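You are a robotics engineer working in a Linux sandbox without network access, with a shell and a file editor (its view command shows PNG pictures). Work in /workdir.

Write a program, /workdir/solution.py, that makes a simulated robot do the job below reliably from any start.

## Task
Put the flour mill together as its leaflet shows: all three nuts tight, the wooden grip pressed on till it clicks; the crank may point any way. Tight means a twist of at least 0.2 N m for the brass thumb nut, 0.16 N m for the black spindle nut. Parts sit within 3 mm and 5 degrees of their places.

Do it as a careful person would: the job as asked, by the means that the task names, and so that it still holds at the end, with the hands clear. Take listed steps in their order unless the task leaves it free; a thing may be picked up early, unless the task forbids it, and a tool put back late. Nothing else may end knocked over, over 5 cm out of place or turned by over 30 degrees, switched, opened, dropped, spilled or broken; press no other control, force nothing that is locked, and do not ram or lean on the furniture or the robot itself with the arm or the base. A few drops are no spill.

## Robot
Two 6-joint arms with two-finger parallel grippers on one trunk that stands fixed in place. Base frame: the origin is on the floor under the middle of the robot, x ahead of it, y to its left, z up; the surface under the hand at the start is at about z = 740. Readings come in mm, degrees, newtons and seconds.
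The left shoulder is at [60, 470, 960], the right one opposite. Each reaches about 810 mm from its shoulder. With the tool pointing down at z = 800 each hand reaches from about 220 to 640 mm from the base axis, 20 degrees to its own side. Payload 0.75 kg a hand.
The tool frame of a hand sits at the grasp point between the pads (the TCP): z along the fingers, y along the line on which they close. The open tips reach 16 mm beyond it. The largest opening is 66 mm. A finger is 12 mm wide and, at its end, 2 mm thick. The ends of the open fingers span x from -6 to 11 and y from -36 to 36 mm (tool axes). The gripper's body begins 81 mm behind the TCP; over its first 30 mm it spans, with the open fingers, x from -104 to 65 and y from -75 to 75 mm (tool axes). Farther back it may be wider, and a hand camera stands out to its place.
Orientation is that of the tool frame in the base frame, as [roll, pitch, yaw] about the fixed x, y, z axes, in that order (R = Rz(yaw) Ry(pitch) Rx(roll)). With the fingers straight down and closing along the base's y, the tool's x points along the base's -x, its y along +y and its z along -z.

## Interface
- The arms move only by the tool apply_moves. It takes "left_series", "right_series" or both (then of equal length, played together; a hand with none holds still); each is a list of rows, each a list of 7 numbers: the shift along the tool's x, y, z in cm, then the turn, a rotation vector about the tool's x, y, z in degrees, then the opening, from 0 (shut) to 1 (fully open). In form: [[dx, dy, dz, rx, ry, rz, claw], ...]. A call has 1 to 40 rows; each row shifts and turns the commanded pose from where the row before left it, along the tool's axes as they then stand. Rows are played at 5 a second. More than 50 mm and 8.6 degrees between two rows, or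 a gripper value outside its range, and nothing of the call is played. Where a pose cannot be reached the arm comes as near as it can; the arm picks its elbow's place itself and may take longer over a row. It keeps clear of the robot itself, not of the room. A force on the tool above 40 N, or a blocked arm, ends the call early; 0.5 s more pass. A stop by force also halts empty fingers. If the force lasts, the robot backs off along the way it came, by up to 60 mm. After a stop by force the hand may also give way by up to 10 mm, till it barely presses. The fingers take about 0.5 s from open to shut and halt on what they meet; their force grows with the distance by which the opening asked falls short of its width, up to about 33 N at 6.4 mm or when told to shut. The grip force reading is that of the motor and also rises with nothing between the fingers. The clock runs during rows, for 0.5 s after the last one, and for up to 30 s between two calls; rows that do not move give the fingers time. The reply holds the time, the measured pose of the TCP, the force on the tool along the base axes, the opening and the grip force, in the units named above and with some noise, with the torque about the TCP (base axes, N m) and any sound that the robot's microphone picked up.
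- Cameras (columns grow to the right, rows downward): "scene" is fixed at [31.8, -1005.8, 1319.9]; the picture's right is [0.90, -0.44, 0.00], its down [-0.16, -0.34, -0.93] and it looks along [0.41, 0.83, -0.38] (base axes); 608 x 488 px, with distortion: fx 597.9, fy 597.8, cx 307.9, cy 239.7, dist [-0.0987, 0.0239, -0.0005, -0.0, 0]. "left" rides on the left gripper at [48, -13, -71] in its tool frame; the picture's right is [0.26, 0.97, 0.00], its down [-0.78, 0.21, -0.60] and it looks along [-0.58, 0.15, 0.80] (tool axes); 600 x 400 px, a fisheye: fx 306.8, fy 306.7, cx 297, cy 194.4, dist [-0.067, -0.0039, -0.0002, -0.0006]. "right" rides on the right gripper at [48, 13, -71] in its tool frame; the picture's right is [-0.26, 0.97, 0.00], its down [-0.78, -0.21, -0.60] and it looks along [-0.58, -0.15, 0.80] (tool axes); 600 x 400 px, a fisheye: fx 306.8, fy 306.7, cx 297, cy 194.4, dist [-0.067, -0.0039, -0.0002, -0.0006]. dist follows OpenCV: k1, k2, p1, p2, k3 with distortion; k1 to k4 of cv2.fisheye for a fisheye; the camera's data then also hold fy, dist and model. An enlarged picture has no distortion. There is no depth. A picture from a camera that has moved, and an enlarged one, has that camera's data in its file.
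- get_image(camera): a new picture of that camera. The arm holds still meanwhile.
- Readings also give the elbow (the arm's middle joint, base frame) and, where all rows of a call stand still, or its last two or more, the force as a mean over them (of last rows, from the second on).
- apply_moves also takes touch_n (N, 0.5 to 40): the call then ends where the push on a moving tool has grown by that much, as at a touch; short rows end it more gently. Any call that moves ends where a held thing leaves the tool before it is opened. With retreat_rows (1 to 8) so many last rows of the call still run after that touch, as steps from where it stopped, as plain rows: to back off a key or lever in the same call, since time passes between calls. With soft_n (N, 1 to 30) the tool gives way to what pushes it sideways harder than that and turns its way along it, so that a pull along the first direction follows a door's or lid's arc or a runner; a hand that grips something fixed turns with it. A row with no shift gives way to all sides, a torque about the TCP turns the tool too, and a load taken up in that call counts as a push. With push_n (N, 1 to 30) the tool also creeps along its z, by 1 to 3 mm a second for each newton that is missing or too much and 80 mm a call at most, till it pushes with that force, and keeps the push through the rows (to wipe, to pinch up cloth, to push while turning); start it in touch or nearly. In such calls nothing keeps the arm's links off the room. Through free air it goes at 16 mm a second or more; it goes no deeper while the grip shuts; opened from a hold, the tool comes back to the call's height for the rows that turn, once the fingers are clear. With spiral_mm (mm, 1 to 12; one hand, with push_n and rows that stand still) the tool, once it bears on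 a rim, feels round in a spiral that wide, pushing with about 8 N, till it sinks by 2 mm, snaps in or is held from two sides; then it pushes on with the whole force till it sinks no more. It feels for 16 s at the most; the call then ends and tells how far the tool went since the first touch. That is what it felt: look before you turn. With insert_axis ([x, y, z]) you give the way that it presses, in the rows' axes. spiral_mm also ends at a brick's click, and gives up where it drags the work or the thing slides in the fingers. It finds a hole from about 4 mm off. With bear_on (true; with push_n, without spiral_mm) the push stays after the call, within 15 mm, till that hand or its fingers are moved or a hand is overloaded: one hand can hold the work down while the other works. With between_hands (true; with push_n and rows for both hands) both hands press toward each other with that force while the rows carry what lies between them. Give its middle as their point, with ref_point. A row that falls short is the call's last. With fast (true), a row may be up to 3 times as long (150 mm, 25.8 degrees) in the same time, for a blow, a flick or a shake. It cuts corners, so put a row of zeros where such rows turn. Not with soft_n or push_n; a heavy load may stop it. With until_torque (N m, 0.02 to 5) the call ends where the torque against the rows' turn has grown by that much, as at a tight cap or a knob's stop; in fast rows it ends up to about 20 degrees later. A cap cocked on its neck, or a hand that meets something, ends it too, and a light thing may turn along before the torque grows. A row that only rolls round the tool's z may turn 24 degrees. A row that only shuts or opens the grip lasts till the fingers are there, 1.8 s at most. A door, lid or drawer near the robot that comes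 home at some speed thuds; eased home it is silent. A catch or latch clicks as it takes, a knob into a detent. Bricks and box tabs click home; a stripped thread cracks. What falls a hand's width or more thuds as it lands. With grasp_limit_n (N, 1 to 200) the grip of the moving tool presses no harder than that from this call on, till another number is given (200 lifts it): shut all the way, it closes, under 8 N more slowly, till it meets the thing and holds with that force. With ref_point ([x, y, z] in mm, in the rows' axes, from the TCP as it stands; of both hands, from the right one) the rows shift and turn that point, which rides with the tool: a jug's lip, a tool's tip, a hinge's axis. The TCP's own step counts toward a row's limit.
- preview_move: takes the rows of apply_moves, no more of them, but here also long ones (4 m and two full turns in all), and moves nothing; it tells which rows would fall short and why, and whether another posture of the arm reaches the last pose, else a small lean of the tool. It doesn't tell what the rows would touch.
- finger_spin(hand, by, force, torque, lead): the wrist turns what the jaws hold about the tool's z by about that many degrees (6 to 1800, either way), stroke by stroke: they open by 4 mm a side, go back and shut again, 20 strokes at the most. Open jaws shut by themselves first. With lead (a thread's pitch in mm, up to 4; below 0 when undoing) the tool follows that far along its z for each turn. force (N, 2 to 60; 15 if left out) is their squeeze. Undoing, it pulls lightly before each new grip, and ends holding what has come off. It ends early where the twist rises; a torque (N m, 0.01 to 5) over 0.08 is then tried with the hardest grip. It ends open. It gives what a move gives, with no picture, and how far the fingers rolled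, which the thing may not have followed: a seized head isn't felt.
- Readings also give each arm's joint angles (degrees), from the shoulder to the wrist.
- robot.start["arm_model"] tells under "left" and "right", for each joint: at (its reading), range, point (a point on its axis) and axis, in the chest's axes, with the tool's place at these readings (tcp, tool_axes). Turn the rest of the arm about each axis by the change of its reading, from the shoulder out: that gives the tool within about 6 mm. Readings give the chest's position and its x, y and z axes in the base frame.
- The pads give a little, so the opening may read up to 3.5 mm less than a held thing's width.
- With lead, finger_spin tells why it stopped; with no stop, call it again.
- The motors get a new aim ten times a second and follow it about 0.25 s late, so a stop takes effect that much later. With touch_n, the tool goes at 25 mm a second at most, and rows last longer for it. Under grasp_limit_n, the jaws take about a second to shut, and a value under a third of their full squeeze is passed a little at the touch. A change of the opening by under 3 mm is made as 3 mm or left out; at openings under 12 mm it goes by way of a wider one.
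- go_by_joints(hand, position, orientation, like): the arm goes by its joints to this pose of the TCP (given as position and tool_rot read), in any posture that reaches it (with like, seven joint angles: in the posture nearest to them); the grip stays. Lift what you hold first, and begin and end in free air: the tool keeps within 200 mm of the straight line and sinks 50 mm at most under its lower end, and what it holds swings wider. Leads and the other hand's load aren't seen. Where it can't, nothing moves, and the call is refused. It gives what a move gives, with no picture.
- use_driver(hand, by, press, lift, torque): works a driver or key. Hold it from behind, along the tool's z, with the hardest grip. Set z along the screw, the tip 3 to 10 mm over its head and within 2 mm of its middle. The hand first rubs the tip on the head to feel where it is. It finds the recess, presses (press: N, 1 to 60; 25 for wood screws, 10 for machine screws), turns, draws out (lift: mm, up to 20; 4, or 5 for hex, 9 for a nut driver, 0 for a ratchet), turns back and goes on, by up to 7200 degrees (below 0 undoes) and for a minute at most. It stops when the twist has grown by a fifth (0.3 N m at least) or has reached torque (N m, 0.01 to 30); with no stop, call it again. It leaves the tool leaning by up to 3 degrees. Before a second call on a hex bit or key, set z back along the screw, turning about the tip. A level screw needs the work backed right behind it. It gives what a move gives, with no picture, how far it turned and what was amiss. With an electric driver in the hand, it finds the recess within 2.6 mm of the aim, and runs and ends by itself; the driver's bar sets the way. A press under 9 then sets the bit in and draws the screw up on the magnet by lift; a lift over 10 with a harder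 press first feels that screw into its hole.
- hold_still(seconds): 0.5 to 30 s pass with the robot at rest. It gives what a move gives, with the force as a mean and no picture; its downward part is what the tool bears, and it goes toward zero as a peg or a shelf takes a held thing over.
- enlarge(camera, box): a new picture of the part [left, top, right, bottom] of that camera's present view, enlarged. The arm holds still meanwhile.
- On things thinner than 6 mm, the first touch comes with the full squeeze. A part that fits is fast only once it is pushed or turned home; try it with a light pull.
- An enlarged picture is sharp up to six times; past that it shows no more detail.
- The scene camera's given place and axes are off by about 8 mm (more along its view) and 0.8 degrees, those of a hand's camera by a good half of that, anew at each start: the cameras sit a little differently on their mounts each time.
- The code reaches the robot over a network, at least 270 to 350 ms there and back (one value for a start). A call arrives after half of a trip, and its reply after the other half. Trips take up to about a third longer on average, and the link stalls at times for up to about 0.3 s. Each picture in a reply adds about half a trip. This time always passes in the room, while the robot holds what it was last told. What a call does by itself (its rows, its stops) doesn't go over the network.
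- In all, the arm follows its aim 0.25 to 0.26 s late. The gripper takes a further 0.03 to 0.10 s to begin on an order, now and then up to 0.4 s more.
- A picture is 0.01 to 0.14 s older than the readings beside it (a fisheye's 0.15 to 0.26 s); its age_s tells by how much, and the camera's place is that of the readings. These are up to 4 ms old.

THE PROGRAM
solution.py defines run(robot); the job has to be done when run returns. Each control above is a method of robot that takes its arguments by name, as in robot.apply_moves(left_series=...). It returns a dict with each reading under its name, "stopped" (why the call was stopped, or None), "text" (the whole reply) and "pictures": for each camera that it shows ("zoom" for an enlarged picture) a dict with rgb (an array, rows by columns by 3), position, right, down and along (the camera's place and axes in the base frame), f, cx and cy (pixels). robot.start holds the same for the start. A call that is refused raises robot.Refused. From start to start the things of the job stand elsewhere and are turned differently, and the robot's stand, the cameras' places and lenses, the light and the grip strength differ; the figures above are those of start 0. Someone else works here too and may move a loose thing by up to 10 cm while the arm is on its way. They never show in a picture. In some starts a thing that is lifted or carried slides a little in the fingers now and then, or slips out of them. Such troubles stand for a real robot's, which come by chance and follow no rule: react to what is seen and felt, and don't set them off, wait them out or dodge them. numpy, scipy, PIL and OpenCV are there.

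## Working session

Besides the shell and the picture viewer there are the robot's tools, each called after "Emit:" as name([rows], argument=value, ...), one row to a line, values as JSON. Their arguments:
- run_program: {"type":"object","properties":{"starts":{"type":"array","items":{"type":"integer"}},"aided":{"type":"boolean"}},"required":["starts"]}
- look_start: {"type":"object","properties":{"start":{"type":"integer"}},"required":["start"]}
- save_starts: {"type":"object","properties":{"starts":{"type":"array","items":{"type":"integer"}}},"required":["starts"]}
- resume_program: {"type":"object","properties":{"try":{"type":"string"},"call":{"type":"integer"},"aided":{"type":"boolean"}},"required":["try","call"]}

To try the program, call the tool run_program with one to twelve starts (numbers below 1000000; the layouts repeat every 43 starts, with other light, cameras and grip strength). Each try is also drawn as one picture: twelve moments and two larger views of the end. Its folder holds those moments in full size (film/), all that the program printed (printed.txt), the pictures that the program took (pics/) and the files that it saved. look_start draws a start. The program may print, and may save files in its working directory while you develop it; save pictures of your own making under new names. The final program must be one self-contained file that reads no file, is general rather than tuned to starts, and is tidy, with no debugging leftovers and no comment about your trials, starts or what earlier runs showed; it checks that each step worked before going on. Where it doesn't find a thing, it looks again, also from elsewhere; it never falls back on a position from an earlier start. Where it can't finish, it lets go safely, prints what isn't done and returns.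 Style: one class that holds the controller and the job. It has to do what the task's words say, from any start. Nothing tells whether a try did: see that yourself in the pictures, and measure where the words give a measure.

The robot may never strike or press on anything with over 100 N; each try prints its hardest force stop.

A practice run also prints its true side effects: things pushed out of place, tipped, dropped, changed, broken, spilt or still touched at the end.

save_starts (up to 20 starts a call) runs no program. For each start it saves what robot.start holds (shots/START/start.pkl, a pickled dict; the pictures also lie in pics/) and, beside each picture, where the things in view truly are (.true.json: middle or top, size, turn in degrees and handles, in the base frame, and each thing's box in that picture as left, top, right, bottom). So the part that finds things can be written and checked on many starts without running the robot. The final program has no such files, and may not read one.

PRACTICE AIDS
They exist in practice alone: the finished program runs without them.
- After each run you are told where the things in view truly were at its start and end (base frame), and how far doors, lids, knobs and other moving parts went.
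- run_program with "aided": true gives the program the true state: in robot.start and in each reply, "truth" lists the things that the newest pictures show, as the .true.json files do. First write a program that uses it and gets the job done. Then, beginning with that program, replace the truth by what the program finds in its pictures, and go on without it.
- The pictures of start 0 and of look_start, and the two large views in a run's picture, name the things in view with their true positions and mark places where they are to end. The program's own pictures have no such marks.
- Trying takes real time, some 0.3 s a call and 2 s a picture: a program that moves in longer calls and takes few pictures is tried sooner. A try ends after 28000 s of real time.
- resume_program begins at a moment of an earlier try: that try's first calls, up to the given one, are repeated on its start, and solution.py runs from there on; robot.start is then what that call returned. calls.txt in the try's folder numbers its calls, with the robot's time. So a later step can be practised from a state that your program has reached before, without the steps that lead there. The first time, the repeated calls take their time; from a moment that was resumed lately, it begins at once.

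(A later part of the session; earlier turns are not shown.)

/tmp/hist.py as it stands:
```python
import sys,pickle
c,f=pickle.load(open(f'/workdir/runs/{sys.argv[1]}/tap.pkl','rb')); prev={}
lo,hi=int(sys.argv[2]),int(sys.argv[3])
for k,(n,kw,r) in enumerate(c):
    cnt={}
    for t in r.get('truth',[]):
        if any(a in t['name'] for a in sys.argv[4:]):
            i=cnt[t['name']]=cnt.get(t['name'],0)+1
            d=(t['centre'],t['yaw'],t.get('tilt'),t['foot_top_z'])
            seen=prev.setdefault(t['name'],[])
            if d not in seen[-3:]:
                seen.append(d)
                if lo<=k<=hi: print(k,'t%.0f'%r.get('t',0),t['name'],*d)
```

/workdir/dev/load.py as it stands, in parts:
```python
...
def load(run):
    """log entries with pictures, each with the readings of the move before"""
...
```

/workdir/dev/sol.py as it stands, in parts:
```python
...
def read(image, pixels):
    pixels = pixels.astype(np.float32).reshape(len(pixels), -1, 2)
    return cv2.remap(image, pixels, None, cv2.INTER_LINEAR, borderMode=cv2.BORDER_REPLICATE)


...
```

```bash
cd /workdir && for s in 7 8 9 10 11 12; do echo "== $s"; grep "^note" runs/042_start$s/log.txt | cut -c1-90; grep "est drawer\|seat drawer\|est body" runs/042_start$s/log.txt | cut -c1-150; done
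```

```text
== 7
note missing []
note the grey stone is not where it was
   est body [396.1   8.5 837.4] z 744.7..930.1 yaw -28.6 lean 0.0 true [([399.0, 12.0, 835.0], [740.0, 930.0], -29.0, 0)]
   seat drawer [ 0.71 -1.05 -2.21] lean 0.5 yaw 0.2
   est drawer [387.   -7.5 767. ] z 749.4..784.6 yaw -28.4 lean 0.6 true [([385.0, -13.0, 768.0], [751.0, 786.0], -28.0, 0)]
   est drawer [289.  -19.  766.9] z 749.3..784.4 yaw -29.1 lean 0.5 true [([283.0, -29.0, 768.0], [751.0, 786.0], -30.0, 0)]
   est body [299.7  -1.3 837.4] z 744.7..930.0 yaw -29.2 lean 0.0 true [([302.0, 3.0, 835.0], [740.0, 930.0], -30.0, 0)]
== 8
note missing []
note the crank slipped out
note the grip slid in the fingers
   est body [398.6   3.5 837.6] z 744.9..930.2 yaw -28.1 lean 0.1 true [([398.0, 6.0, 835.0], [740.0, 930.0], -28.0, 0)]
   seat drawer [ 0.73 -1.82 -1.52] lean 1.3 yaw -1.2
   est drawer [389.9 -14.2 767.9] z 749.9..785.9 yaw -29.1 lean 1.2 true [([385.0, -20.0, 768.0], [751.0, 786.0], -27.0, 0)]
   est drawer [291.9 -19.7 767.7] z 749.7..785.8 yaw -28.3 lean 1.3 true [([283.0, -33.0, 768.0], [751.0, 786.0], -27.0, 0)]
   est body [301.4  -1.4 837.4] z 744.7..930.1 yaw -27.0 lean 0.1 true [([301.0, 0.0, 835.0], [740.0, 930.0], -27.0, 0)]
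== 9
note survey drawer [ 518. -151.  768.] off by 19
note survey pillar 2 [ 690. -273.  788.] off by 15
note missing []
note the casing slid in the fingers
note the wrist was blocked
note the thumb nut 2 does not show on its rod
note the thumb nut 2 is not where it was
note the thumb nut 2 is not where it was
note the thumb nut 2 is not where it was
note the thumb nut 2 is not where it was
   est body [391.8   5.5 837.4] z 744.7..930.1 yaw -24.1 lean 0.0 true [([390.0, 3.0, 835.0], [740.0, 930.0], -25.0, 0)]
   seat drawer [-0.15 -1.85 -1.56] lean 0.6 yaw 0.1
   est drawer [383.8 -13.8 767.4] z 749.9..784.8 yaw -23.8 lean 0.7 true [([378.0, -25.0, 768.0], [751.0, 786.0], -24.0, 0)]
   est drawer [285.4 -22.2 767.3] z 749.8..784.7 yaw -25.9 lean 0.7 true [([274.0, -39.0, 768.0], [751.0, 786.0], -27.0, 0)]
   est body [294.9  -3.1 837.3] z 744.6..930.0 yaw -26.0 lean 0.1 true [([293.0, -4.0, 835.0], [740.0, 930.0], -27.0, 0)]
== 10
note survey drawer [ 514. -157.  768.] off by 14
note missing []
note the drawer is not in its place
   est body [396.1   6.5 837.3] z 744.6..930.0 yaw -27.8 lean 0.0 true [([395.0, 8.0, 835.0], [740.0, 930.0], -28.0, 0)]
   seat drawer [-108.11    0.54  -11.51] lean 0.5 yaw -3.2
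   seat drawer [ 0.11 -0.97 -2.71] lean 0.2 yaw -0.3
   est drawer [402.4  12.2 766.3] z 749.0..783.6 yaw -27.5 lean 0.2 true [([397.0, 5.0, 768.0], [751.0, 786.0], -28.0, 0)]
   est drawer [286.3 -19.5 766.1] z 748.8..783.4 yaw -28.6 lean 0.2 true [([276.0, -34.0, 768.0], [751.0, 786.0], -29.0, 0)]
   est body [296.9  -1.2 837. ] z 744.3..929.7 yaw -28.4 lean 0.1 true [([296.0, 1.0, 835.0], [740.0, 930.0], -29.0, 0)]
== 11
note survey drawer [ 520. -156.  769.] off by 20
note missing []
note the drawer is not in its place
note the beige stone is not in its place
note the fingers missed the beige stone
note the beige stone cannot be taken where it is
note the beige stone cannot be taken where it is
note the beige stone cannot be taken where it is
note the beige stone cannot be taken where it is
   est body [396.6   4.4 837.7] z 745.0..930.4 yaw -27.8 lean 0.1 true [([387.0, 4.0, 835.0], [740.0, 930.0], -28.0, 0)]
   seat drawer [-23.62  -0.53  -0.08] lean 0.3 yaw -0.5
   seat drawer [ 1.35 -0.78 -2.25] lean 0.2 yaw -0.2
   est drawer [397.    9.1 767.6] z 750.2..784.9 yaw -29.1 lean 0.2 true [([384.0, -1.0, 768.0], [751.0, 786.0], -29.0, 0)]
   est drawer [287.5 -23.  767.6] z 750.3..785.0 yaw -25.0 lean 0.2 true [([272.0, -42.0, 768.0], [751.0, 786.0], -25.0, 0)]
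   est body [296.8  -5.6 838.1] z 745.4..930.7 yaw -24.8 lean 0.0 true [([289.0, -6.0, 835.0], [740.0, 930.0], -25.0, 0)]
== 12
note survey grip [ 509. -235.  758.] off by 99
note missing []
note the crank slid in the fingers
note the spindle nut does not show on its rod
note the grip is not where it was
   est body [397.8   5.  837.7] z 745.1..930.4 yaw -27.7 lean 0.0 true [([401.0, 4.0, 835.0], [740.0, 930.0], -27.0, 0)]
   seat drawer [ 1.02 -1.58 -1.94] lean 0.3 yaw -0.0
   est drawer [390.2 -13.4 767.4] z 750.1..784.7 yaw -27.6 lean 0.3 true [([389.0, -23.0, 768.0], [751.0, 786.0], -27.0, 0)]
   est drawer [287.1 -17.5 767.2] z 749.9..784.5 yaw -31.4 lean 0.3 true [([281.0, -32.0, 768.0], [751.0, 786.0], -31.0, 0)]
   est body [297.6   0.  837.4] z 744.7..930.0 yaw -31.4 lean 0.0 true [([301.0, -2.0, 835.0], [740.0, 930.0], -31.0, 0)]
```

```bash
cd /workdir && cat > /tmp/drawer.py <<'E'
import sys,pickle,numpy as np
c,f=pickle.load(open(f'/workdir/runs/{sys.argv[1]}/tap.pkl','rb')); last=None
for k,(n,kw,r) in enumerate(c):
    T={t['name']:t for t in r.get('truth',[])}
    if 'flour drawer' in T and 'red mill body' in T:
        b,d=T['red mill body'],T['flour drawer']; a=np.radians(b['yaw']+90); v=np.array(d['centre'][:2])-b['centre'][:2]
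        row=(round(v@[np.cos(a),np.sin(a)]),b['centre'][:2],b['yaw'],b.get('tilt'),d['centre'][2],d.get('tilt'))
        if last is None or abs(row[0]-last[0])>1 or np.abs(np.array(row[1])-last[1]).max()>2:
            last=row
            if abs(v@[-np.sin(a),np.cos(a)])<10: print(k,*row)
E
for r in 042_start7 042_start10 039_start0 039_start4 039_start6; do echo $r; python3 /tmp/drawer.py $r; done; awk '/> place .* drawer/,/checkpoint drawer/' runs/042_start7/log.txt | grep -v "   v" | cut -c1-140
```

```text
042_start7
119 -153 [399.0, 12.0] -29.0 0 770.0 0
122 -140 [399.0, 12.0] -29.0 0 770.0 0
125 -137 [399.0, 12.0] -29.0 0 771.0 0
126 -139 [399.0, 12.0] -29.0 0 770.0 0
128 -135 [399.0, 12.0] -29.0 0 769.0 0
131 -128 [399.0, 12.0] -29.0 0 772.0 0
133 -35 [399.0, 13.0] -29.0 1 770.0 0
135 -33 [401.0, 15.0] -29.0 1 772.0 1
138 -31 [400.0, 14.0] -29.0 0 768.0 0
148 -32 [381.0, 12.0] -35.0 0 768.0 0
149 -35 [336.0, 7.0] -32.0 0 769.0 0
150 -36 [304.0, 0.0] -29.0 1 770.0 1
152 -37 [302.0, 3.0] -30.0 0 768.0 0
042_start10
112 -150 [395.0, 8.0] -28.0 0 773.0 2
115 -141 [395.0, 8.0] -28.0 0 771.0 1
118 -137 [395.0, 8.0] -28.0 0 770.0 0
121 -135 [395.0, 8.0] -28.0 0 768.0 0
123 -134 [403.0, 19.0] -24.0 0 764.0 5
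126 -137 [405.0, 24.0] -25.0 0 766.0 2
127 -140 [405.0, 24.0] -25.0 0 777.0 4
132 -136 [409.0, 29.0] -27.0 0 767.0 2
133 -139 [409.0, 29.0] -27.0 0 777.0 4
134 -137 [409.0, 29.0] -27.0 0 773.0 4
136 -140 [410.0, 31.0] -27.0 0 777.0 5
137 -136 [410.0, 31.0] -27.0 0 772.0 3
139 -140 [411.0, 33.0] -27.0 0 776.0 5
140 -136 [411.0, 33.0] -27.0 0 774.0 3
142 -138 [411.0, 33.0] -27.0 0 757.0 0
159 -150 [411.0, 33.0] -27.0 0 758.0 0
162 -152 [411.0, 33.0] -27.0 0 769.0 0
165 -141 [411.0, 33.0] -27.0 0 770.0 0
168 -138 [411.0, 33.0] -27.0 0 770.0 0
170 -140 [411.0, 33.0] -27.0 0 769.0 0
171 -137 [411.0, 33.0] -27.0 0 770.0 0
172 -140 [411.0, 33.0] -27.0 0 768.0 0
174 -128 [411.0, 33.0] -27.0 0 771.0 0
176 -32 [411.0, 34.0] -27.0 0 769.0 0
189 -33 [389.0, 26.0] -36.0 0 768.0 0
190 -36 [338.0, 12.0] -30.0 0 769.0 0
191 -41 [297.0, 0.0] -28.0 0 769.0 0
566 -39 [295.0, 1.0] -29.0 0 768.0 0
039_start0
111 -150 [400.0, 9.0] -27.0 0 773.0 1
114 -140 [400.0, 9.0] -27.0 0 770.0 0
117 -137 [400.0, 9.0] -27.0 0 769.0 0
120 -140 [400.0, 9.0] -27.0 0 770.0 0
121 -138 [400.0, 9.0] -27.0 0 770.0 0
122 -128 [400.0, 9.0] -27.0 0 770.0 0
124 -32 [400.0, 10.0] -27.0 0 769.0 0
128 -30 [400.0, 9.0] -27.0 0 768.0 0
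138 -31 [385.0, 7.0] -34.0 0 769.0 0
139 -31 [338.0, 3.0] -28.0 0 768.0 0
140 -32 [306.0, 0.0] -27.0 0 769.0 0
039_start4
103 -152 [402.0, 8.0] -28.0 0 771.0 1
106 -140 [402.0, 8.0] -28.0 0 770.0 0
109 -137 [402.0, 8.0] -28.0 0 770.0 0
114 -127 [402.0, 8.0] -28.0 0 770.0 0
116 -34 [403.0, 9.0] -28.0 1 769.0 0
117 -31 [404.0, 10.0] -28.0 1 772.0 1
130 -31 [385.0, 10.0] -34.0 0 768.0 0
131 -30 [336.0, 4.0] -27.0 0 768.0 0
132 -31 [301.0, 0.0] -26.0 0 769.0 0
341 -31 [295.0, -4.0] -21.0 0 768.0 0
039_start6
104 -150 [393.0, 2.0] -29.0 0 775.0 1
107 -140 [393.0, 2.0] -29.0 0 768.0 0
110 -138 [393.0, 2.0] -29.0 0 770.0 0
112 -136 [393.0, 2.0] -29.0 0 763.0 1
114 -138 [393.0, 2.0] -29.0 0 768.0 0
115 -132 [393.0, 2.0] -29.0 0 770.0 0
117 -33 [394.0, 3.0] -29.0 1 770.0 0
122 -31 [394.0, 2.0] -29.0 0 768.0 0
132 -31 [378.0, 1.0] -36.0 0 768.0 0
133 -32 [328.0, -1.0] -28.0 0 768.0 0
134 -32 [296.0, -5.0] -28.0 0 769.0 0
> place #117 t263 drawer right
   #119 right to [ 295. -178.  781.] err [-0.3 -1.  -0.9  0.3 -0.   0.6] F [-1.  0.  2.] w 15.0
> pass_gate #119 t271 drawer right 106
   #122 right to [ 301. -168.  781.] err [ 0.6  0.7 -0.5 -0.1 -0.1 -0.2] F [-4. -5.  2.] w 15.0
   #125 right to [ 302. -166.  781.] err [-0.2  1.1  0.3 -0.  -0.   0.1] F [-3. -4.  1.] w 15.0
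   #126 right to [ 302. -166.  781.] err [-1.5  0.3 -1.  -0.1  0.   0.3] F [ 2.  3. -1.] w 15.0
   #127 right to [ 302. -166.  781.] err [-0.3  1.   0.6 -0.1  0.1 -0.4] F [-2. -3. -3.] w 15.0
   miss [-0.63  0.22] [-0.    0.73  0.42 -0.15  0.13 -0.38]
   #128 right to [ 307. -157.  781.] err [-2.5 -5.4 -1.6 -0.9  0.5 -0.4] F [ -9. -11.   3.] w 15.0 strain [ 0.1  0.2 -0.6  0.6 -0.5 -0.9]
   gate 106 lag 105.0
   #130 right to [ 304. -163.  781.] err [ 1.6 -1.2  1.1 -0.1 -0.2 -0.4] F [ 4.  5. -7.] w 15.0
   #131 right to [ 306. -158.  781.] err [ 1.3  0.8  2.  -0.  -0.1  0.2] F [-2. -2. -2.] w 15.0 strain [ 0.1  0.1  0.1  0.1 -0.3  0.3]
   gate 106 lag 98.4
   #133 apply_moves stopped in row 19 (right hand): the force on the tool changed by as much as was asked; the commanded pose now lies on th
   #133 right to [355. -69. 779.] err [-2.3 -4.5  1.  -0.2  0.1  0.4] F [-4. -6.  3.] w 15.0 strain [0. 0. 0. 0. 0. 0.]
   out 3.202821622336313
   #134 right to [355. -69. 779.] err [-1.1 -4.3  1.6 -0.4 -0.   0.3] F [-14. -21.  12.] w 15.0 strain [ 0.1  0.7 -0.9  0.3  0.   0.2]
   out 2.451202034413849
   #135 right to [355. -69. 779.] err [ 1.  -0.5  0.6  0.2 -0.1  0.5] F [-18. -25.  17.] w 15.0 strain [ 0.3  0.8 -1.   0.1  0.2  1. ]
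   out -2.1384957145949564
   #136 right to [356. -70. 780.] err [ 0.1 -0.   0.1 -0.  -0.  -0. ] F [-12. -17.  13.] w 15.0
   #137 squeeze {'right': 22.0} [(21.8, 0.0)]
   #138 right to [356. -69. 966.] err [-2.1 -1.  -4.9 -0.4  0.1  0. ] F [ 0.  1. -4.] w 21.8
   #139 squeeze {'right': 66} [(66.0, 0.1)]
   #140 right to [ 252. -137.  979.] err [ 1.6  0.5  4.6  0.5 -0.1 -0.2] F [ 4.  6. -0.] w 66.0
> inspect #140 t311 drawer 4
   inspect drawer [0.9  0.8  0.57]
   seat drawer [ 0.71 -1.05 -2.21] lean 0.5 yaw 0.2
   est drawer [387.   -7.5 767. ] z 749.4..784.6 yaw -28.4 lean 0.6 true [([385.0, -13.0, 768.0], [751.0, 786.0], -28.0, 0)]
> fetch_mill #142 t311
> drag #142 t311
   #143 left  to [334.  75. 880.] err [-0.  -0.4 -6.3  0.5  0.1 -0.1] F [ 1. -1.  3.] w 65.7
   #143 right to [472. -50. 881.] err [-1.8 -2.  -3.8 -0.8  0.   0.2] F [2. 2. 3.] w 66.0
   #146 left  to [341.  41. 820.] err [-1.2  0.4 -5.6  0.6  0.1  0. ] F [-3.  5.  5.] w 35.8
   #146 right to [454. -20. 820.] err [ 0.8  1.8 -1.2 -0.1 -0.   0.2] F [-9. -8.  2.] w 36.0
   #147 squeeze {'left': 0, 'right': 0} [(5.6, 33.2), (5.7, 33.3)]
   #148 left  to [313.  38. 823.] err [12.   9.  -8.3  1.2  0.1  1.2] F [ 12.  -9. -14.] w 5.7 strain [ 1.6 -1.1  0.4  1.5 -0.3 -0.9]
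   #148 right to [426. -23. 823.] err [ 4.2 -3.3 -5.5 -0.1 -0.2 -0.5] F [13. 10. -7.] w 5.7 strain [ 0.5 -0.4 -0.2  0.1  0.7  0.3]
   #149 left  to [281.  34. 823.] err [-2.9  5.1 -7.8  1.1  0.3 -0.2] F [ 10.  -8. -18.] w 5.7 strain [ 1.5 -1.6 -0.3  1.8 -0.2 -0.9]
   #149 right to [394. -27. 823.] err [-8.4 -0.9 -7.9 -1.4  0.5  0.9] F [ 10.  10. -10.] w 5.6 strain [-0.1 -0.8 -0.2  0.9  0.2  0. ]
   #150 left  to [248.  30. 823.] err [-4.3  0.  -4.   0.5  0.8  0.2] F [  8. -10. -21.] w 5.6 strain [ 1.1 -2.  -0.2  1.8 -0.5 -1.7]
   #150 right to [362. -30. 823.] err [-5.8  0.2 -7.7 -0.8  1.   0.5] F [ 10.  10. -14.] w 5.5 strain [-0.5 -1.8 -0.1  0.9 -0.4 -0.2]
   #151 left  to [244.  30. 819.] err [-0.9  2.7 -1.8  0.5 -0.3 -0.8] F [  2.  -5. -10.] w 5.7
   #151 right to [356. -30. 815.] err [-2.   0.4 -0.2  0.2 -0.1 -0.1] F [ 4.  5. -8.] w 5.5
   #152 squeeze {'left': 36, 'right': 36} [(35.8, 0.0), (35.5, 0.1)]
   #153 left  to [237.  66. 879.] err [-0.4 -1.6  2.9 -0.1 -0.   0.3] F [ 3. -7. -4.] w 35.8
   #153 right to [373. -58. 876.] err [-0.9  0.2 -1.  -0.3 -0.1 -0.3] F [ 1.  1. -5.] w 35.5
   #154 squeeze {'left': 66, 'right': 66} [(65.7, 0.1), (66.0, 0.0)]
   est drawer [289.  -19.  766.9] z 749.3..784.4 yaw -29.1 lean 0.5 true [([283.0, -29.0, 768.0], [751.0, 786.0], -30.0, 0)]
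   est body [299.7  -1.3 837.4] z 744.7..930.0 yaw -29.2 lean 0.0 true [([302.0, 3.0, 835.0], [740.0, 930.0], -30.0, 0)]
checkpoint drawer call 156
```

```bash
cd /workdir && n=$(grep -n "note the wrist was blocked" runs/042_start9/log.txt | head -1 | cut -d: -f1); sed -n "$((n-62)),$((n+40))p" runs/042_start9/log.txt | grep -v "ok  0\.[789]" | cut -c1-150; python3 /tmp/hist.py 042_start9 640 800 "mill body" "thumb" | cut -c1-100
```

```text
   v247 left  pillar 2      hidden
   v247 left  thumb nut 1   ok  0.53 n  46 u2.1 [-0.2 -0.1  0.1  0.  -0.   0. ] 0.0s
   #641 right to [351. -29. 918.] err [ 0.6 -0.  -2.2 -0.2  0.4 -0. ] F [5. 7. 0.] w 24.6
   miss [-2.24  0.45] [ 0.44 -0.09 -2.24 -0.21  0.4  -0.03]
   #642 right to [351. -28. 908.] err [ 0.4  0.2  1.5  0.5 -0.  -0.3] F [ 8. 12.  4.] w 24.6 strain [ 0.1  0.3 -0.3 -0.2  0.4  0. ]
   v248 right thumb nut 2   JLT 0.72 n 271 u0.4 [ 0.7 -0.6  0.6 -2.5 -2.3 -0.1] 0.5s
   gate 13 lag 7.5
   #644 right to [351. -29. 909.] err [ 0.6  0.1  1.  -0.1 -0.2  0. ] F [ 4.  6. -1.] w 24.6 strain [ 0.  -0.  -0.   0.1  0.1 -0.1]
   out 7.018718135130738
   #645 right to [352. -29. 910.] err [-0.  -0.  -0.   0.1  0.1  0.1] F [ 4.  8. -0.] w 24.6
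   #646 squeeze {'right': 33} [(32.7, 0.1)]
   #647 right to [352. -29. 966.] err [ 0.5 -1.  -4.6 -0.1  0.4 -0.3] F [ 1.  1. -4.] w 32.7
   #648 squeeze {'right': 66} [(65.7, 0.2)]
   #649 right to [ 174. -165.  978.] err [ 1.9 -1.   7.6  1.4 -0.2 -0.6] F [2. 6. 2.] w 65.7
> inspect #649 t1332 thumb nut 2 11.018718135130738
   inspect thumb nut 2 [0.14 0.53 0.68 0.7  0.57 0.2 ]
   v249 left  thumb nut 2   ok  0.66 n  84 u2.4 [-0.3  0.2 -1.5 -0.3 -0.3 -0. ] 0.1s
   seat thumb nut 2 [ 0.05 -0.14  6.48] lean 0.5 yaw 20.0
> tighten #651 t1332 thumb nut 2
   #652 right to [353. -30. 946.] err [-1.4  0.7 -6.6 -0.9  0.4  0.4] F [0. 1. 2.] w 35.7
   #652 left  to [174. 164. 978.] err [-1.1  0.6  0.8  0.   0.3  0.3] F [ 3. -6.  2.] w 66.0
   #653 squeeze {'right': 36} [(35.7, 0.0)]
   #654 roll -151 -> -149.65504547468674 [352.1 -29.3 934.6] F [2. 3. 2.] w 35.7 0.0
   v251 right thumb nut 2   ok  0.67 n 318 u2.0 [-0.2 -1.2  1.7 -0.1 -0.  -0. ] 0.2s
   v251 right bridge        REJ 0.35 n 225 u5.0 [ 0.6  0.1  0.6  0.1  0.2 -0.1] 0.1s
   #656 right to [353. -30. 906.] err [-0.3  1.3  1.7 -0.2 -0.1  0.1] F [4. 5. 2.] w 35.7
   #657 right to [353. -30. 906.] err [-0.4 -0.9 -2.6  0.   0.2  0.1] F [ 7. 11.  0.] w 35.7
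   #658 right to [353. -30. 906.] err [-0.4 -0.9 -1.4 -0.1  0.2 -0. ] F [-1. -1. -4.] w 35.7
   nut [ -0.1 -64.  154. ] off [-0.4 -0.9 -1.4]
   #659 squeeze {'right': 22.5} [(24.9, 12.3)]
   #660 roll 300 -> 149.60190618633862 [353.1 -30.7 910.4] F [-0.  1. -0.] w 24.9 11.9
   #661 squeeze {'right': 36} [(35.7, 0.1)]
   #662 roll -300 -> -149.7393987229773 [354.6 -30.  910.9] F [4. 7. 0.] w 35.7 0.1
   v252 right thumb nut 2   ok  0.68 n 319 u1.5 [ 0.3 -1.  -0.2 -0.1 -0.  -0. ] 0.2s
   v252 right body          REJ 0.77 n  58 u0.3 [-0.1 -0.1  0.1 -0.   0.   0. ] 0.1s
   #664 right to [353. -30. 906.] err [ 0.3  1.1 -1.7 -0.2  0.2 -0.1] F [-2. -1.  1.] w 35.7
   nut [  0.6 -64.7 153.2] off [ 0.3  1.1 -1.7]
   #665 squeeze {'right': 22.5} [(24.9, 12.5)]
   #666 roll 300 -> 149.25474652001793 [352.6 -29.8 903.3] F [1. 1. 2.] w 24.9 12.2
   #667 squeeze {'right': 36} [(35.7, 0.0)]
   #668 roll -300 -> -147.6029567162498 [379.1 -46.  902.7] F [12.  4.  1.] w 35.7 0.0
   #670 right to [353. -31. 906.] err [-3.8  0.2  0.6 -0.7  0.2  2.2] F [12.  7. -2.] w 36.6
   #671 right to [353. -31. 906.] err [-4.1  0.3  0.7 -0.3  0.3  0.2] F [10.  4. -0.] w 36.9
   #672 right to [353. -31. 906.] err [-3.   1.3  0.6  0.   0.2  0.1] F [ 0. -7.  0.] w 36.9
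   #673 right to [353. -31. 906.] err [ 0.6  2.6  0.3  0.9 -0.3  0.3] F [8. 2. 4.] w 36.6
   #674 right to [353. -31. 906.] err [-1.8  0.8  0.2  0.2  0.   0.1] F [ 0. -6. -2.] w 36.3
   nut [  0.5 -64.7 152.4] off [0.6 2.6 0.3]
   #675 squeeze {'right': 22.5} [(24.9, 12.8)]
   #676 roll 300 -> 151.63026444097352 [351.5 -35.9 905.9] F [ 3. -4.  2.] w 24.6 11.8
   #677 squeeze {'right': 36} [(35.7, 0.1)]
   #678 apply_moves stopped in row 8 (right hand): the arm was blocked (hand on something outside); the commanded pose is now the measured one stopped
   #678 roll -302 -> 18.342314864192844 [330.5 -21.9 907.9] F [ 1.  2. -0.] w 35.7 0.1
! Setback in tighten the wrist was blocked
note the wrist was blocked
   #679 right to [331. -22. 908.] err [-0.   0.1  0.   0.   0.  -0. ] F [-2. -2. -0.] w 35.7
   #680 squeeze {'right': 42.7} [(42.6, 0.1)]
   #681 right to [330. -22. 948.] err [-0.4 -0.8  1.1  0.1 -0.1  0. ] F [ 0. -1. -4.] w 42.6
   #682 squeeze {'right': 66} [(65.7, 0.2)]
> tighten #682 t1396 thumb nut 2
   #683 right to [353. -31. 947.] err [-2.1  1.4  2.7  0.3 -0.1 -0.1] F [-0.  1.  4.] w 35.7
   #683 left  to [174. 163. 978.] err [ 1.  -1.5 -3.8  0.6  0.3  0.4] F [-0.  4. -1.] w 66.0
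   #684 squeeze {'right': 36} [(35.7, 0.2)]
   #685 roll -152 -> -149.89028974598423 [351.4 -30.5 945. ] F [-4. -6. -1.] w 35.7 0.0
   v254 right thumb nut 2   REJ 0.01 n 306 u1.0 [ 0.2  0.4 -1.1  0.  -0.   0. ] 0.2s
   v254 right body          REJ 0.00 n 309 u0.1 [ 0.1 -0.1 -0.  -0.  -0.   0. ] 0.1s
   v254 right bridge        REJ 0.01 n 281 u1.3 [-0.8  0.3  0.2  0.   0.   0. ] 0.1s
! Setback in tighten the thumb nut 2 does not show on its rod
note the thumb nut 2 does not show on its rod
   #687 right to [351. -32. 944.] err [ 0.8  1.5  0.6 -0.  -0.1 -0. ] F [-6. -8. -2.] w 35.7
   #688 squeeze {'right': 42.7} [(42.6, 0.1)]
   #689 right to [352. -30. 984.] err [ 0.1 -0.1 -1.  -0.   0.1 -0. ] F [-5. -9. -4.] w 42.6
   #690 squeeze {'right': 66} [(65.7, 0.2)]
> recover #690 t1411 thumb nut 2
   #691 left  to [174. 163. 978.] err [-1.3 -0.4 -0.9  0.3  0.1 -0.3] F [ 2. -5. -0.] w 66.0
   #691 right to [ 173. -166.  978.] err [-1.  -0.3  9.6  1.5 -0.5 -0.1] F [3. 6. 1.] w 65.7
> inspect #691 t1418 thumb nut 2 17
   v255 left  body          REJ 0.06 n 753 u0.4 [ 0.2 -0.2  0.2 -0.  -0.  -0. ] 0.7s
   v256 right body          REJ 0.05 n 729 u2.3 [ 0.4  1.9  1.3  0.2 -0.1  0.1] 0.7s
   inspect thumb nut 2 [0.19 0.22 0.19 0.26 0.29 0.28 0.23 0.17 0.35 0.38 0.35]
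> find #693 t1418 thumb nut 2
> search #693 t1418
   #694 right to [ 211. -156.  990.] err [ 1.2  0.3 -5.6 -0.9  0.4  0.2] F [-4. -6. -2.] w 65.7
   #694 left  to [174. 163. 978.] err [-0.7 -0.7 -0.5 -0.3 -0.1 -0.1] F [ 1. -6.  1.] w 66.0
   v257 right body          REJ 0.03 n 481 u0.8 [ 0.6  0.4  0.4  0.  -0.1  0. ] 0.6s
   guesses [('thumb nut', np.float64(0.82), 104, 305.0, -86.0, 759.0), ('thumb nut', np.float64(0.62), 104, 362.0, -81.0, 760.0), ('thumb nut', np.flo
   guesses [('thumb nut', np.float64(0.82), 104, 305.0, -86.0, 759.0), ('thumb nut', np.float64(0.62), 104, 362.0, -81.0, 760.0), ('thumb nut', np.flo
   guesses [('thumb nut', np.float64(0.82), 104, 305.0, -86.0, 759.0), ('thumb nut', np.float64(0.62), 104, 362.0, -81.0, 760.0), ('thumb nut', np.flo
> search #701 t1424 340
   guesses []
> stand_up #701 t1424 thumb nut 2
   plan_turn thumb nut 2 right cost 480.6 lean 104 -> 90 tool tilt 44 -> 30 [ 313. -270.  753.] 1.0s
> grasp #701 t1424 thumb nut 2 480.64329096338827 right
   #702 right to [ 307. -104.  842.] err [ 0.2 -1.5 -0.9 -0.4 -0.4  0.3] F [2. 1. 3.] w 65.7
   #702 left  to [174. 163. 978.] err [-0.2  0.4  0.7 -0.2 -0.  -0.1] F [-1. -2. -1.] w 66.0
640 t0 brass thumb nut [349.0, -34.0, 910.0] 19.0 2 [902.0, 917.0]
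641 t1315 brass thumb nut [349.0, -35.0, 904.0] 19.0 3 [896.0, 912.0]
642 t1317 red mill body [292.0, -4.0, 835.0] -28.0 0 [740.0, 930.0]
642 t1317 brass thumb nut [348.0, -34.0, 898.0] 18.0 0 [891.0, 905.0]
643 t0 brass thumb nut [235.0, 25.0, 892.0] -68.0 0 [885.0, 899.0]
644 t1319 brass thumb nut [348.0, -34.0, 898.0] 19.0 0 [891.0, 905.0]
659 t1349 brass thumb nut [235.0, 25.0, 892.0] -69.0 0 [885.0, 899.0]
659 t1349 brass thumb nut [349.0, -34.0, 900.0] 19.0 0 [893.0, 907.0]
660 t1352 brass thumb nut [349.0, -34.0, 903.0] 79.0 1 [895.0, 910.0]
661 t1354 brass thumb nut [348.0, -34.0, 898.0] 78.0 0 [891.0, 905.0]
662 t1357 brass thumb nut [235.0, 25.0, 892.0] -69.0 0 [885.0, 899.0]
665 t1361 brass thumb nut [348.0, -34.0, 898.0] 79.0 0 [891.0, 905.0]
666 t1365 brass thumb nut [348.0, -34.0, 897.0] 139.0 0 [890.0, 904.0]
668 t1370 red mill body [292.0, -6.0, 835.0] -29.0 0 [740.0, 931.0]
668 t1370 brass thumb nut [348.0, -37.0, 897.0] 130.0 0 [890.0, 904.0]
669 t0 brass thumb nut [235.0, 25.0, 892.0] -69.0 0 [885.0, 899.0]
670 t1373 red mill body [291.0, -9.0, 835.0] -31.0 0 [740.0, 930.0]
670 t1373 brass thumb nut [236.0, 24.0, 892.0] -72.0 0 [885.0, 899.0]
670 t1373 brass thumb nut [346.0, -42.0, 897.0] 160.0 0 [890.0, 904.0]
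671 t1375 red mill body [291.0, -9.0, 835.0] -31.0 0 [740.0, 931.0]
671 t1375 brass thumb nut [346.0, -42.0, 897.0] 159.0 0 [890.0, 904.0]
672 t1376 brass thumb nut [346.0, -42.0, 897.0] 164.0 0 [890.0, 904.0]
673 t1378 brass thumb nut [236.0, 24.0, 892.0] -72.0 0 [885.0, 899.0]
673 t1378 brass thumb nut [346.0, -42.0, 897.0] 176.0 0 [890.0, 904.0]
674 t1379 brass thumb nut [346.0, -42.0, 897.0] 171.0 0 [890.0, 904.0]
675 t1380 red mill body [292.0, -9.0, 835.0] -30.0 0 [740.0, 930.0]
675 t1380 brass thumb nut [237.0, 24.0, 892.0] -71.0 0 [885.0, 899.0]
675 t1380 brass thumb nut [347.0, -41.0, 897.0] 171.0 0 [890.0, 904.0]
676 t1385 red mill body [292.0, -9.0, 835.0] -30.0 0 [740.0, 931.0]
676 t1385 brass thumb nut [347.0, -41.0, 896.0] -138.0 0 [889.0, 903.0]
678 t1389 red mill body [301.0, -33.0, 835.0] 4.0 0 [740.0, 930.0]
678 t1389 brass thumb nut [238.0, -38.0, 892.0] -36.0 0 [885.0, 899.0]
678 t1389 brass thumb nut [365.0, -28.0, 896.0] -149.0 0 [889.0, 903.0]
```

```bash
cd /workdir && awk '/> place .* beige/,/note the fingers missed/' runs/042_start11/log.txt | grep -v "ok  0\.[789]" | cut -c1-135 | head -70; python3 /tmp/hist.py 042_start11 300 400 "mill body" "beige" "shaft" | cut -c1-100 | tail -32
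```

```text
> place #316 t696 beige stone left
   #318 left  to [298.  -7. 957.] err [-0.2  2.1  1.1 -0.2 -0.2  0.1] F [ 0. -1.  2.] w 54.0
> pass_gate #318 t704 beige stone left 105
   v139 left  bush          hidden
   v139 left  shaft         hidden
   v140 right beige stone   ok  0.52 n 216 u1.6 [-0.   0.2 -0.4  0.   0.  -0. ] 0.2s
   v140 right body          REJ 0.74 n  28 u0.5 [-0.   0.1 -0.  -0.  -0.  -0. ] 0.1s
   v140 right grey stone    hidden
   v140 right bush          hidden
   #321 left  to [299.  -7. 945.] err [ 0.2 -0.1  0.1  0.2 -0.1  0.2] F [-0. -1.  2.] w 54.0
   v141 left  bush          hidden
   v141 left  shaft         REJ 0.18 n  25 u3.0 [ 0.1 -0.1  0.2  0.1  0.1 -0.5] 0.0s
   v142 right beige stone   ok  0.61 n 216 u1.5 [ 0.  -0.1 -0.3  0.   0.   0. ] 0.2s
   v142 right body          hidden
   v142 right grey stone    hidden
   v142 right bush          hidden
   #324 left  to [299.  -7. 943.] err [-0.7 -0.1 -2.6  0.3  0.1 -0.5] F [ 4. -8. -1.] w 54.0
   #325 left  to [299.  -7. 943.] err [ 0.1 -0.4 -0.8 -0.1  0.   0.2] F [  4. -10.  -2.] w 54.0
   miss [-0.79  0.42] [ 0.11 -0.4  -0.79 -0.1   0.    0.23]
   #326 left  to [299.  -7. 933.] err [ 0.1  1.1 -0.5  0.   0.  -0.2] F [ 3. -6.  1.] w 54.0 strain [-0.  -0.   0.  -0.  -0.3  0.2]
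   gate 105 lag 96.4
   #328 left  to [298.  -7. 864.] err [-0.3  0.9  5.4 -0.5 -0.   0.2] F [ 0. -1.  2.] w 54.0 strain [ 0.   0.9 -0.6 -0.  -0.   0.1]
   out 33.43736299507248
   #329 left  to [298.  -7. 869.] err [-0.9  2.4  0.6  0.1  0.2  0.1] F [-3.  7. -2.] w 54.0
   #330 left  to [298.  -7. 864.] err [ 0.2 -0.9  1.3 -0.1 -0.  -0.1] F [ 1. -3. -4.] w 54.0 strain [ 0.   0.   0.   0.  -0.1  0.1]
   #331 left  to [298.  -7. 864.] err [ 0.1 -0.9  1.9 -0.1 -0.  -0.1] F [  5. -10.  -2.] w 54.0 strain [-0.1 -0.2  0.6 -0.  -0.4  0.1]
   out 29.85032152714499
   #332 left  to [299.  -7. 866.] err [ 0.   0.   0.1  0.   0.  -0. ] F [ 0. -1. -4.] w 54.0
   #333 squeeze {'left': 63} [(63.3, 0.1)]
   #334 left  to [299.  -7. 966.] err [ 1.  -1.7 -1.6 -0.1  0.  -0.4] F [ 1. -2. -4.] w 63.3
   #335 squeeze {'left': 66} [(65.9, 0.1)]
   #336 left  to [176. 159. 979.] err [-1.7  0.4  4.2 -0.7 -0.4 -0.1] F [ 2. -5.  2.] w 65.9
> inspect #336 t739 beige stone 33.85032152714499
   inspect beige stone [0.49 0.43 0.29 0.17 0.12 0.12 0.13 0.13 0.07 0.03 0.02 0.04 0.04 0.02 0.04 0.41 0.36 0.2  0.06 0.04 0.03]
note the beige stone is not in its place
> recover #338 t739 beige stone
   #339 left  to [176. 159. 979.] err [ 0.2  0.6 -3.2  0.3  0.2 -0.3] F [-3.  4. -1.] w 65.9
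   #339 right to [ 174. -170.  979.] err [ 0.4 -0.1  1.   0.3 -0.1  0.1] F [ 1.  2. -3.] w 65.9
> inspect #339 t747 beige stone 109
   inspect beige stone [ 0.5   0.45  0.32  0.19  0.13  0.15  0.11  0.12  0.07 -0.   -0.    0.01 -0.   -0.01  0.   -0.03 -0.07 -0.01  0.
 -0.01 -0.04 -0.03  0.01  0.04  0.04  0.04  0.09  0.11  0.41  0.33  0.17  0.03  0.01 -0.01 -0.06 -0.06 -0.03 -0.06  0.01  0.05  0.02  0
> find #341 t747 beige stone
> search #341 t747
   #342 right to [ 171. -146.  990.] err [ 1.6  0.5 -4.4 -0.6  0.2 -0.2] F [-3. -5. -3.] w 65.9
   #342 left  to [176. 159. 979.] err [ 0.3  0.4  5.6 -0.9 -0.1  0.3] F [ 2. -3. -2.] w 65.9
   guesses []
   guesses []
> search #344 t761 340
   #345 left  to [189. 171. 942.] err [ 0.9 -0.4 -1.  -0.1  0.2 -0.2] F [-2.  5. -1.] w 65.9
   #345 right to [ 174. -170.  979.] err [ 1.3 -0.3  5.4  0.8 -0.1 -0.3] F [2. 5. 1.] w 65.9
   guesses [('beige stone', np.float64(0.5), 8, 404.0, -18.0, 752.0), ('beige stone', np.float64(0.46), 99, 193.0, 39.0, 785.0), ('beig
   #351 right to [ 187. -182.  942.] err [-1.9 -0.4 -5.3 -0.7  0.2  0. ] F [-3. -6. -2.] w 65.9
   #351 left  to [176. 159. 979.] err [-0.1  0.8  4.3 -0.6 -0.4  0.1] F [ 1. -6.  1.] w 65.9
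   guesses [('beige stone', np.float64(0.5), 8, 404.0, -18.0, 752.0), ('beige stone', np.float64(0.46), 99, 193.0, 39.0, 785.0), ('beig
   #355 right to [ 140. -132.  942.] err [ 0.8 -1.8  1.5  0.   0.1  0. ] F [-0. -7. -2.] w 65.9
   #355 left  to [176. 160. 979.] err [-0.7 -0.3 -4.8  0.7  0.3 -0.1] F [0. 2. 0.] w 65.9
   v158 right body          ok  0.68 n 579 u1.2 [ 0.4  0.2 -0.1 -0.1 -0.  -0. ] 0.5s
   guesses [('beige stone', np.float64(0.57), 74, 245.0, -92.0, 792.0), ('beige stone', np.float64(0.53), 82, 234.0, -103.0, 807.0), ('
   guesses [('beige stone', np.float64(0.57), 74, 245.0, -92.0, 792.0), ('beige stone', np.float64(0.53), 82, 234.0, -103.0, 807.0), ('
   v161 left  shaft         ok  0.46 n 262 u0.6 [ 0.  -0.  -0.1 -0.  -0.  -1.4] 0.1s
   v162 right shaft         ok  0.57 n 304 u2.5 [ 0.   0.3 -0.1 -0.   0.  -0. ] 0.1s
   turn shaft -97.49439029160925 0.03249748165949684
> stand_up #360 t788 beige stone
   plan_turn beige stone right cost 161.4 lean 74 -> 90 tool tilt 16 -> 0 [ 313. -270.  768.] 0.4s
> grasp #360 t788 beige stone 161.43796794235593 right
   #361 right to [251. -84. 899.] err [-0.3 -0.2 -1.8 -0.1 -0.  -0.2] F [1. 1. 3.] w 65.9
   #361 left  to [176. 160. 979.] err [ 1.2  0.6 -0.  -0.2  0.1  0.3] F [ 1. -1. -4.] w 65.9
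   v163 right beige stone   JLT 0.72 n 235 u4.1 [ 11.3  13.7 -12.8   4.3  -2.8  12.9] 0.5s
   #363 right to [260. -71. 838.] err [-0.1  0.8  0.3 -0.1 -0.   0.3] F [1. 2. 3.] w 65.9
   v164 right beige stone   JLT 0.69 n 246 u6.7 [ 0.1  5.4 -5.3  7.1 -3.4  0.1] 0.5s
314 t694 beige millstone [450.0, 319.0, 760.0] -90.0 0 [750.0, 770.0]
315 t696 beige millstone [451.0, 320.0, 784.0] -90.0 0 [774.0, 794.0]
318 t704 beige millstone [289.0, -6.0, 945.0] -96.0 0 [934.0, 955.0]
319 t0 beige millstone [289.0, -6.0, 944.0] -96.0 0 [934.0, 955.0]
320 t0 beige millstone [289.0, -6.0, 944.0] -96.0 0 [934.0, 954.0]
321 t708 beige millstone [290.0, -7.0, 932.0] -96.0 0 [922.0, 942.0]
322 t0 beige millstone [290.0, -7.0, 932.0] -96.0 0 [921.0, 942.0]
323 t0 beige millstone [289.0, -7.0, 931.0] -96.0 0 [921.0, 941.0]
324 t711 beige millstone [289.0, -7.0, 927.0] -97.0 0 [917.0, 937.0]
325 t713 beige millstone [289.0, -7.0, 929.0] -96.0 0 [919.0, 939.0]
326 t715 beige millstone [289.0, -6.0, 919.0] -97.0 0 [909.0, 929.0]
328 t720 beige millstone [289.0, -6.0, 856.0] -96.0 1 [846.0, 866.0]
329 t722 beige millstone [288.0, -5.0, 857.0] -96.0 0 [847.0, 867.0]
330 t727 drive shaft [289.0, -7.0, 870.0] -156.0 0 [822.0, 918.0]
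330 t727 beige millstone [289.0, -8.0, 852.0] -96.0 0 [842.0, 862.0]
331 t729 beige millstone [289.0, -8.0, 852.0] -96.0 0 [842.0, 863.0]
332 t730 beige millstone [289.0, -8.0, 853.0] -96.0 0 [843.0, 863.0]
333 t732 drive shaft [289.0, -6.0, 870.0] -156.0 0 [822.0, 918.0]
333 t732 beige millstone [289.0, -6.0, 823.0] -96.0 0 [813.0, 833.0]
```

```bash
cd /workdir && python3 - <<'E'
import re,glob,collections
d=collections.defaultdict(list)
for f in sorted(glob.glob('runs/039*/log.txt')+glob.glob('runs/042*/log.txt')):
    for m in re.finditer(r'   inspect ([a-z 12]+?) \[([^\]]*)\]',open(f).read()):
        v=[float(x) for x in m[2].split()]; d[re.sub(r' \d','',m[1])].append(max(v))
for k,v in d.items(): print(k,sorted(v)[:14])
E
grep -h "body *REJ" runs/039*/log.txt runs/042*/log.txt | awk '{n=$0; sub(/.* n */,"",n); split(n,a," "); if (a[1]>300) print}' | cut -c1-60 | head -20; awk '/> place .* drawer/,/note the drawer/' runs/042_start10/log.txt | grep -v "ok  0\.[789]" | cut -c1-135 | head -40
```

```text
drawer [0.46, 0.49, 0.57, 0.79, 0.83, 0.85, 0.85, 0.86, 0.86, 0.87, 0.87, 0.87, 0.88, 0.89]
grey stone [0.66, 0.66, 0.67, 0.67, 0.67, 0.67, 0.68, 0.68, 0.68, 0.68, 0.71]
bush [0.57, 0.59, 0.6, 0.6, 0.61, 0.62, 0.65, 0.65, 0.67, 0.68, 0.68]
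shaft [0.62, 0.64, 0.65, 0.65, 0.65, 0.66, 0.66, 0.66, 0.66, 0.67, 0.68]
beige stone [0.49, 0.5, 0.5, 0.52, 0.53, 0.53, 0.53, 0.54, 0.54, 0.55, 0.56, 0.56]
casing [0.72, 0.73, 0.73, 0.74, 0.75, 0.75, 0.75, 0.77, 0.77, 0.78]
hopper [0.81, 0.81, 0.82, 0.82, 0.82, 0.83, 0.83, 0.84, 0.84, 0.85]
pillar [0.72, 0.75, 0.77, 0.77, 0.78, 0.79, 0.79, 0.81, 0.82, 0.83, 0.86, 0.87, 0.87, 0.87]
bridge [0.05, 0.25, 0.78, 0.8, 0.8, 0.81, 0.81, 0.81, 0.82, 0.82, 0.83]
thumb nut [0.38, 0.57, 0.6, 0.61, 0.61, 0.62, 0.63, 0.63, 0.64, 0.64, 0.65, 0.65, 0.65, 0.65]
crank [0.63, 0.67, 0.68, 0.69, 0.7, 0.7, 0.71]
spindle nut [0.61, 0.62, 0.63, 0.64, 0.65, 0.69, 0.7, 0.71, 0.71, 0.73, 0.73, 0.73, 0.74, 0.75]
grip [0.51, 0.52, 0.53, 0.53, 0.57, 0.59, 0.6, 0.6, 0.6, 0.61, 0.62, 0.62, 0.65, 0.68]
   v148 right body          REJ 0.53 n 346 u5.1 [ 0.5 -0.3 -
   v254 right body          REJ 0.00 n 309 u0.1 [ 0.1 -0.1 -
   v255 left  body          REJ 0.06 n 753 u0.4 [ 0.2 -0.2  
   v256 right body          REJ 0.05 n 729 u2.3 [ 0.4  1.9  
   v257 right body          REJ 0.03 n 481 u0.8 [ 0.6  0.4  
   v265 right body          REJ 0.04 n 549 u0.9 [ 0.1  0.7  
   v269 right body          REJ 0.01 n 521 u0.5 [-0.1 -0.3  
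   v276 right body          REJ 0.13 n 364 u0.8 [ 0.4  0.2  
   v281 right body          REJ 0.08 n 549 u1.4 [ 1.4 -0.4  
   v287 right body          REJ 0.04 n 544 u1.3 [ 0.3  1.   
   v290 right body          REJ 0.00 n 517 u0.5 [ 0.2 -0.3  
   v295 right body          REJ 0.13 n 369 u1.2 [ 1.  -0.4  
   v301 right body          REJ 0.06 n 537 u1.2 [ 1.1  0.   
   v307 right body          REJ 0.04 n 545 u0.5 [-0.5  0.  -
   v311 right body          REJ 0.01 n 519 u0.6 [-0.5  0.   
   v319 right body          REJ 0.13 n 358 u0.3 [ 0.1  0.1  
   v323 right body          REJ 0.08 n 477 u1.8 [ 0.1 -1.4 -
> place #110 t259 drawer right
   #112 right to [ 296. -183.  780.] err [ 0.5  1.8  2.3  0.4 -0.3  0.5] F [-0.  2.  3.] w 15.0
> pass_gate #112 t267 drawer right 106
   #115 right to [ 303. -174.  781.] err [-0.5 -0.4  1.2 -0.3 -0.4 -0.1] F [-4. -4.  1.] w 15.0
   #118 right to [ 303. -172.  781.] err [ 0.3  0.9 -0.5  0.2  0.1  0.2] F [-4. -4.  2.] w 15.0
   #119 right to [ 303. -172.  781.] err [ 0.7  0.2 -0.3 -0.1  0.1 -0.4] F [ 3.  4. -3.] w 15.0
   #120 right to [ 303. -172.  781.] err [ 0.  -0.1  0.1 -0.1  0.1 -0. ] F [ 3.  4. -6.] w 15.0
   miss [0.1  0.17] [ 0.02 -0.12 -0.   -0.07  0.07 -0.05]
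   #121 right to [ 308. -163.  781.] err [-3.3 -5.4 -2.3 -0.6  0.7 -0. ] F [ -8. -10.   4.] w 15.0 strain [ 0.2  0.1 -0.7 -0.3 -0.3  0.
   v073 right drawer        JLT 0.98 n 263 u2.1 [ 4.   3.1 -0.5  1.8 -0.7  0.1] 0.5s
   gate 106 lag 101.6
   #123 apply_moves stopped in row 8 (right hand): the force on the tool changed by as much as was asked; the commanded pose now lies o
   #123 right to [350. -77. 782.] err [-37.5 -75.2 -12.   -0.9   2.2  -2.9] F [ 4.  5. -2.] w 15.0 strain [0. 0. 0. 0. 0. 0.]
   out 83.05703214284453
   #124 right to [ 311. -152.  783.] err [-2.  -3.2 -1.5 -0.4  0.2  0.6] F [ 5.  5. -5.] w 15.0
   #125 right to [ 313. -148.  783.] err [-4.2 -7.  -3.6 -1.1  0.7  0. ] F [-3. -6. -2.] w 15.0 strain [ 0.   0.  -0.9  0.3 -0.5 -0.2]
   #126 apply_moves stopped in row 5 (right hand): the force on the tool changed by as much as was asked; the commanded pose now lies o
   #126 right to [350. -77. 782.] err [-36.  -72.8  -6.5  -2.1   1.3   2. ] F [ 3.  5. -1.] w 15.0 strain [0. 0. 0. 0. 0. 0.]
   out 80.44808831810325
   #127 right to [ 312. -150.  783.] err [-0.4 -2.3 -0.2 -0.3  0.2 -0.6] F [ 5.  6. -5.] w 15.0
   #128 right to [ 314. -145.  783.] err [-2.4 -3.3 -2.1 -0.4  0.2  0.5] F [-1. -1. -3.] w 15.0 strain [ 0.   0.  -0.6  0.1  0.1  0.4]
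   #129 apply_moves stopped in row 5 (right hand): the force on the tool changed by as much as was asked; the commanded pose now lies o
   #129 right to [350. -77. 782.] err [-35.  -70.6  -6.8  -1.9   1.1   1.7] F [ 4.  4. -1.] w 15.0 strain [0. 0. 0. 0. 0. 0.]
   out 77.86617177262501
   #130 right to [ 313. -148.  783.] err [-0.7 -1.8 -1.3 -0.2  0.1 -0.4] F [ 5.  4. -4.] w 15.0
   #131 right to [ 316. -143.  783.] err [-2.7 -3.9 -1.8 -0.8  0.5  0.6] F [-4. -6. -0.] w 15.0 strain [ 0.   0.  -0.4  0.1 -0.6  0.5]
   #132 apply_moves stopped in row 5 (right hand): the force on the tool changed by as much as was asked; the commanded pose now lies o
   #132 right to [350. -77. 782.] err [-32.4 -65.7  -6.1  -2.5   1.4   2.4] F [ 4.  5. -1.] w 15.0 strain [0. 0. 0. 0. 0. 0.]
   out 72.8107309135581
   #133 right to [ 316. -143.  783.] err [-1.1 -1.9 -0.4 -0.2 -0.2 -0.3] F [ 4.  6. -6.] w 15.0
   #134 right to [ 318. -139.  783.] err [-2.6 -4.2 -2.8 -0.7  0.4  0.2] F [-3. -4. -0.] w 15.0 strain [ 0.   0.  -0.5  0.2 -0.2  0. ]
   #135 apply_moves stopped in row 5 (right hand): the force on the tool changed by as much as was asked; the commanded pose now lies o
   #135 right to [350. -77. 782.] err [-31.7 -63.3  -7.8  -2.2   1.4   1.7] F [ 5.  5. -1.] w 15.0 strain [0. 0. 0. 0. 0. 0.]
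   out 70.05296049988797
   #136 right to [ 317. -141.  783.] err [-2.5 -2.7 -0.4 -0.3  0.2 -0.4] F [ 5.  6. -6.] w 15.0
   #137 right to [ 319. -136.  783.] err [-1.6 -4.  -3.6 -1.1  0.5  0.5] F [-3. -5. -1.] w 15.0 strain [ 0.   0.  -0.1  0.4 -0.6  0.3]
   #138 apply_moves stopped in row 4 (right hand): the force on the tool changed by as much as was asked; the commanded pose now lies o
   #138 right to [350. -77. 782.] err [-30.  -62.2  -8.9  -2.3   1.1   1.5] F [ 4.  4. -0.] w 15.0 strain [0. 0. 0. 0. 0. 0.]
   out 68.32343183086373
   #139 right to [ 318. -139.  783.] err [-1.7 -2.7 -1.2 -0.3  0.2 -0.4] F [ 5.  5. -5.] w 15.0
```

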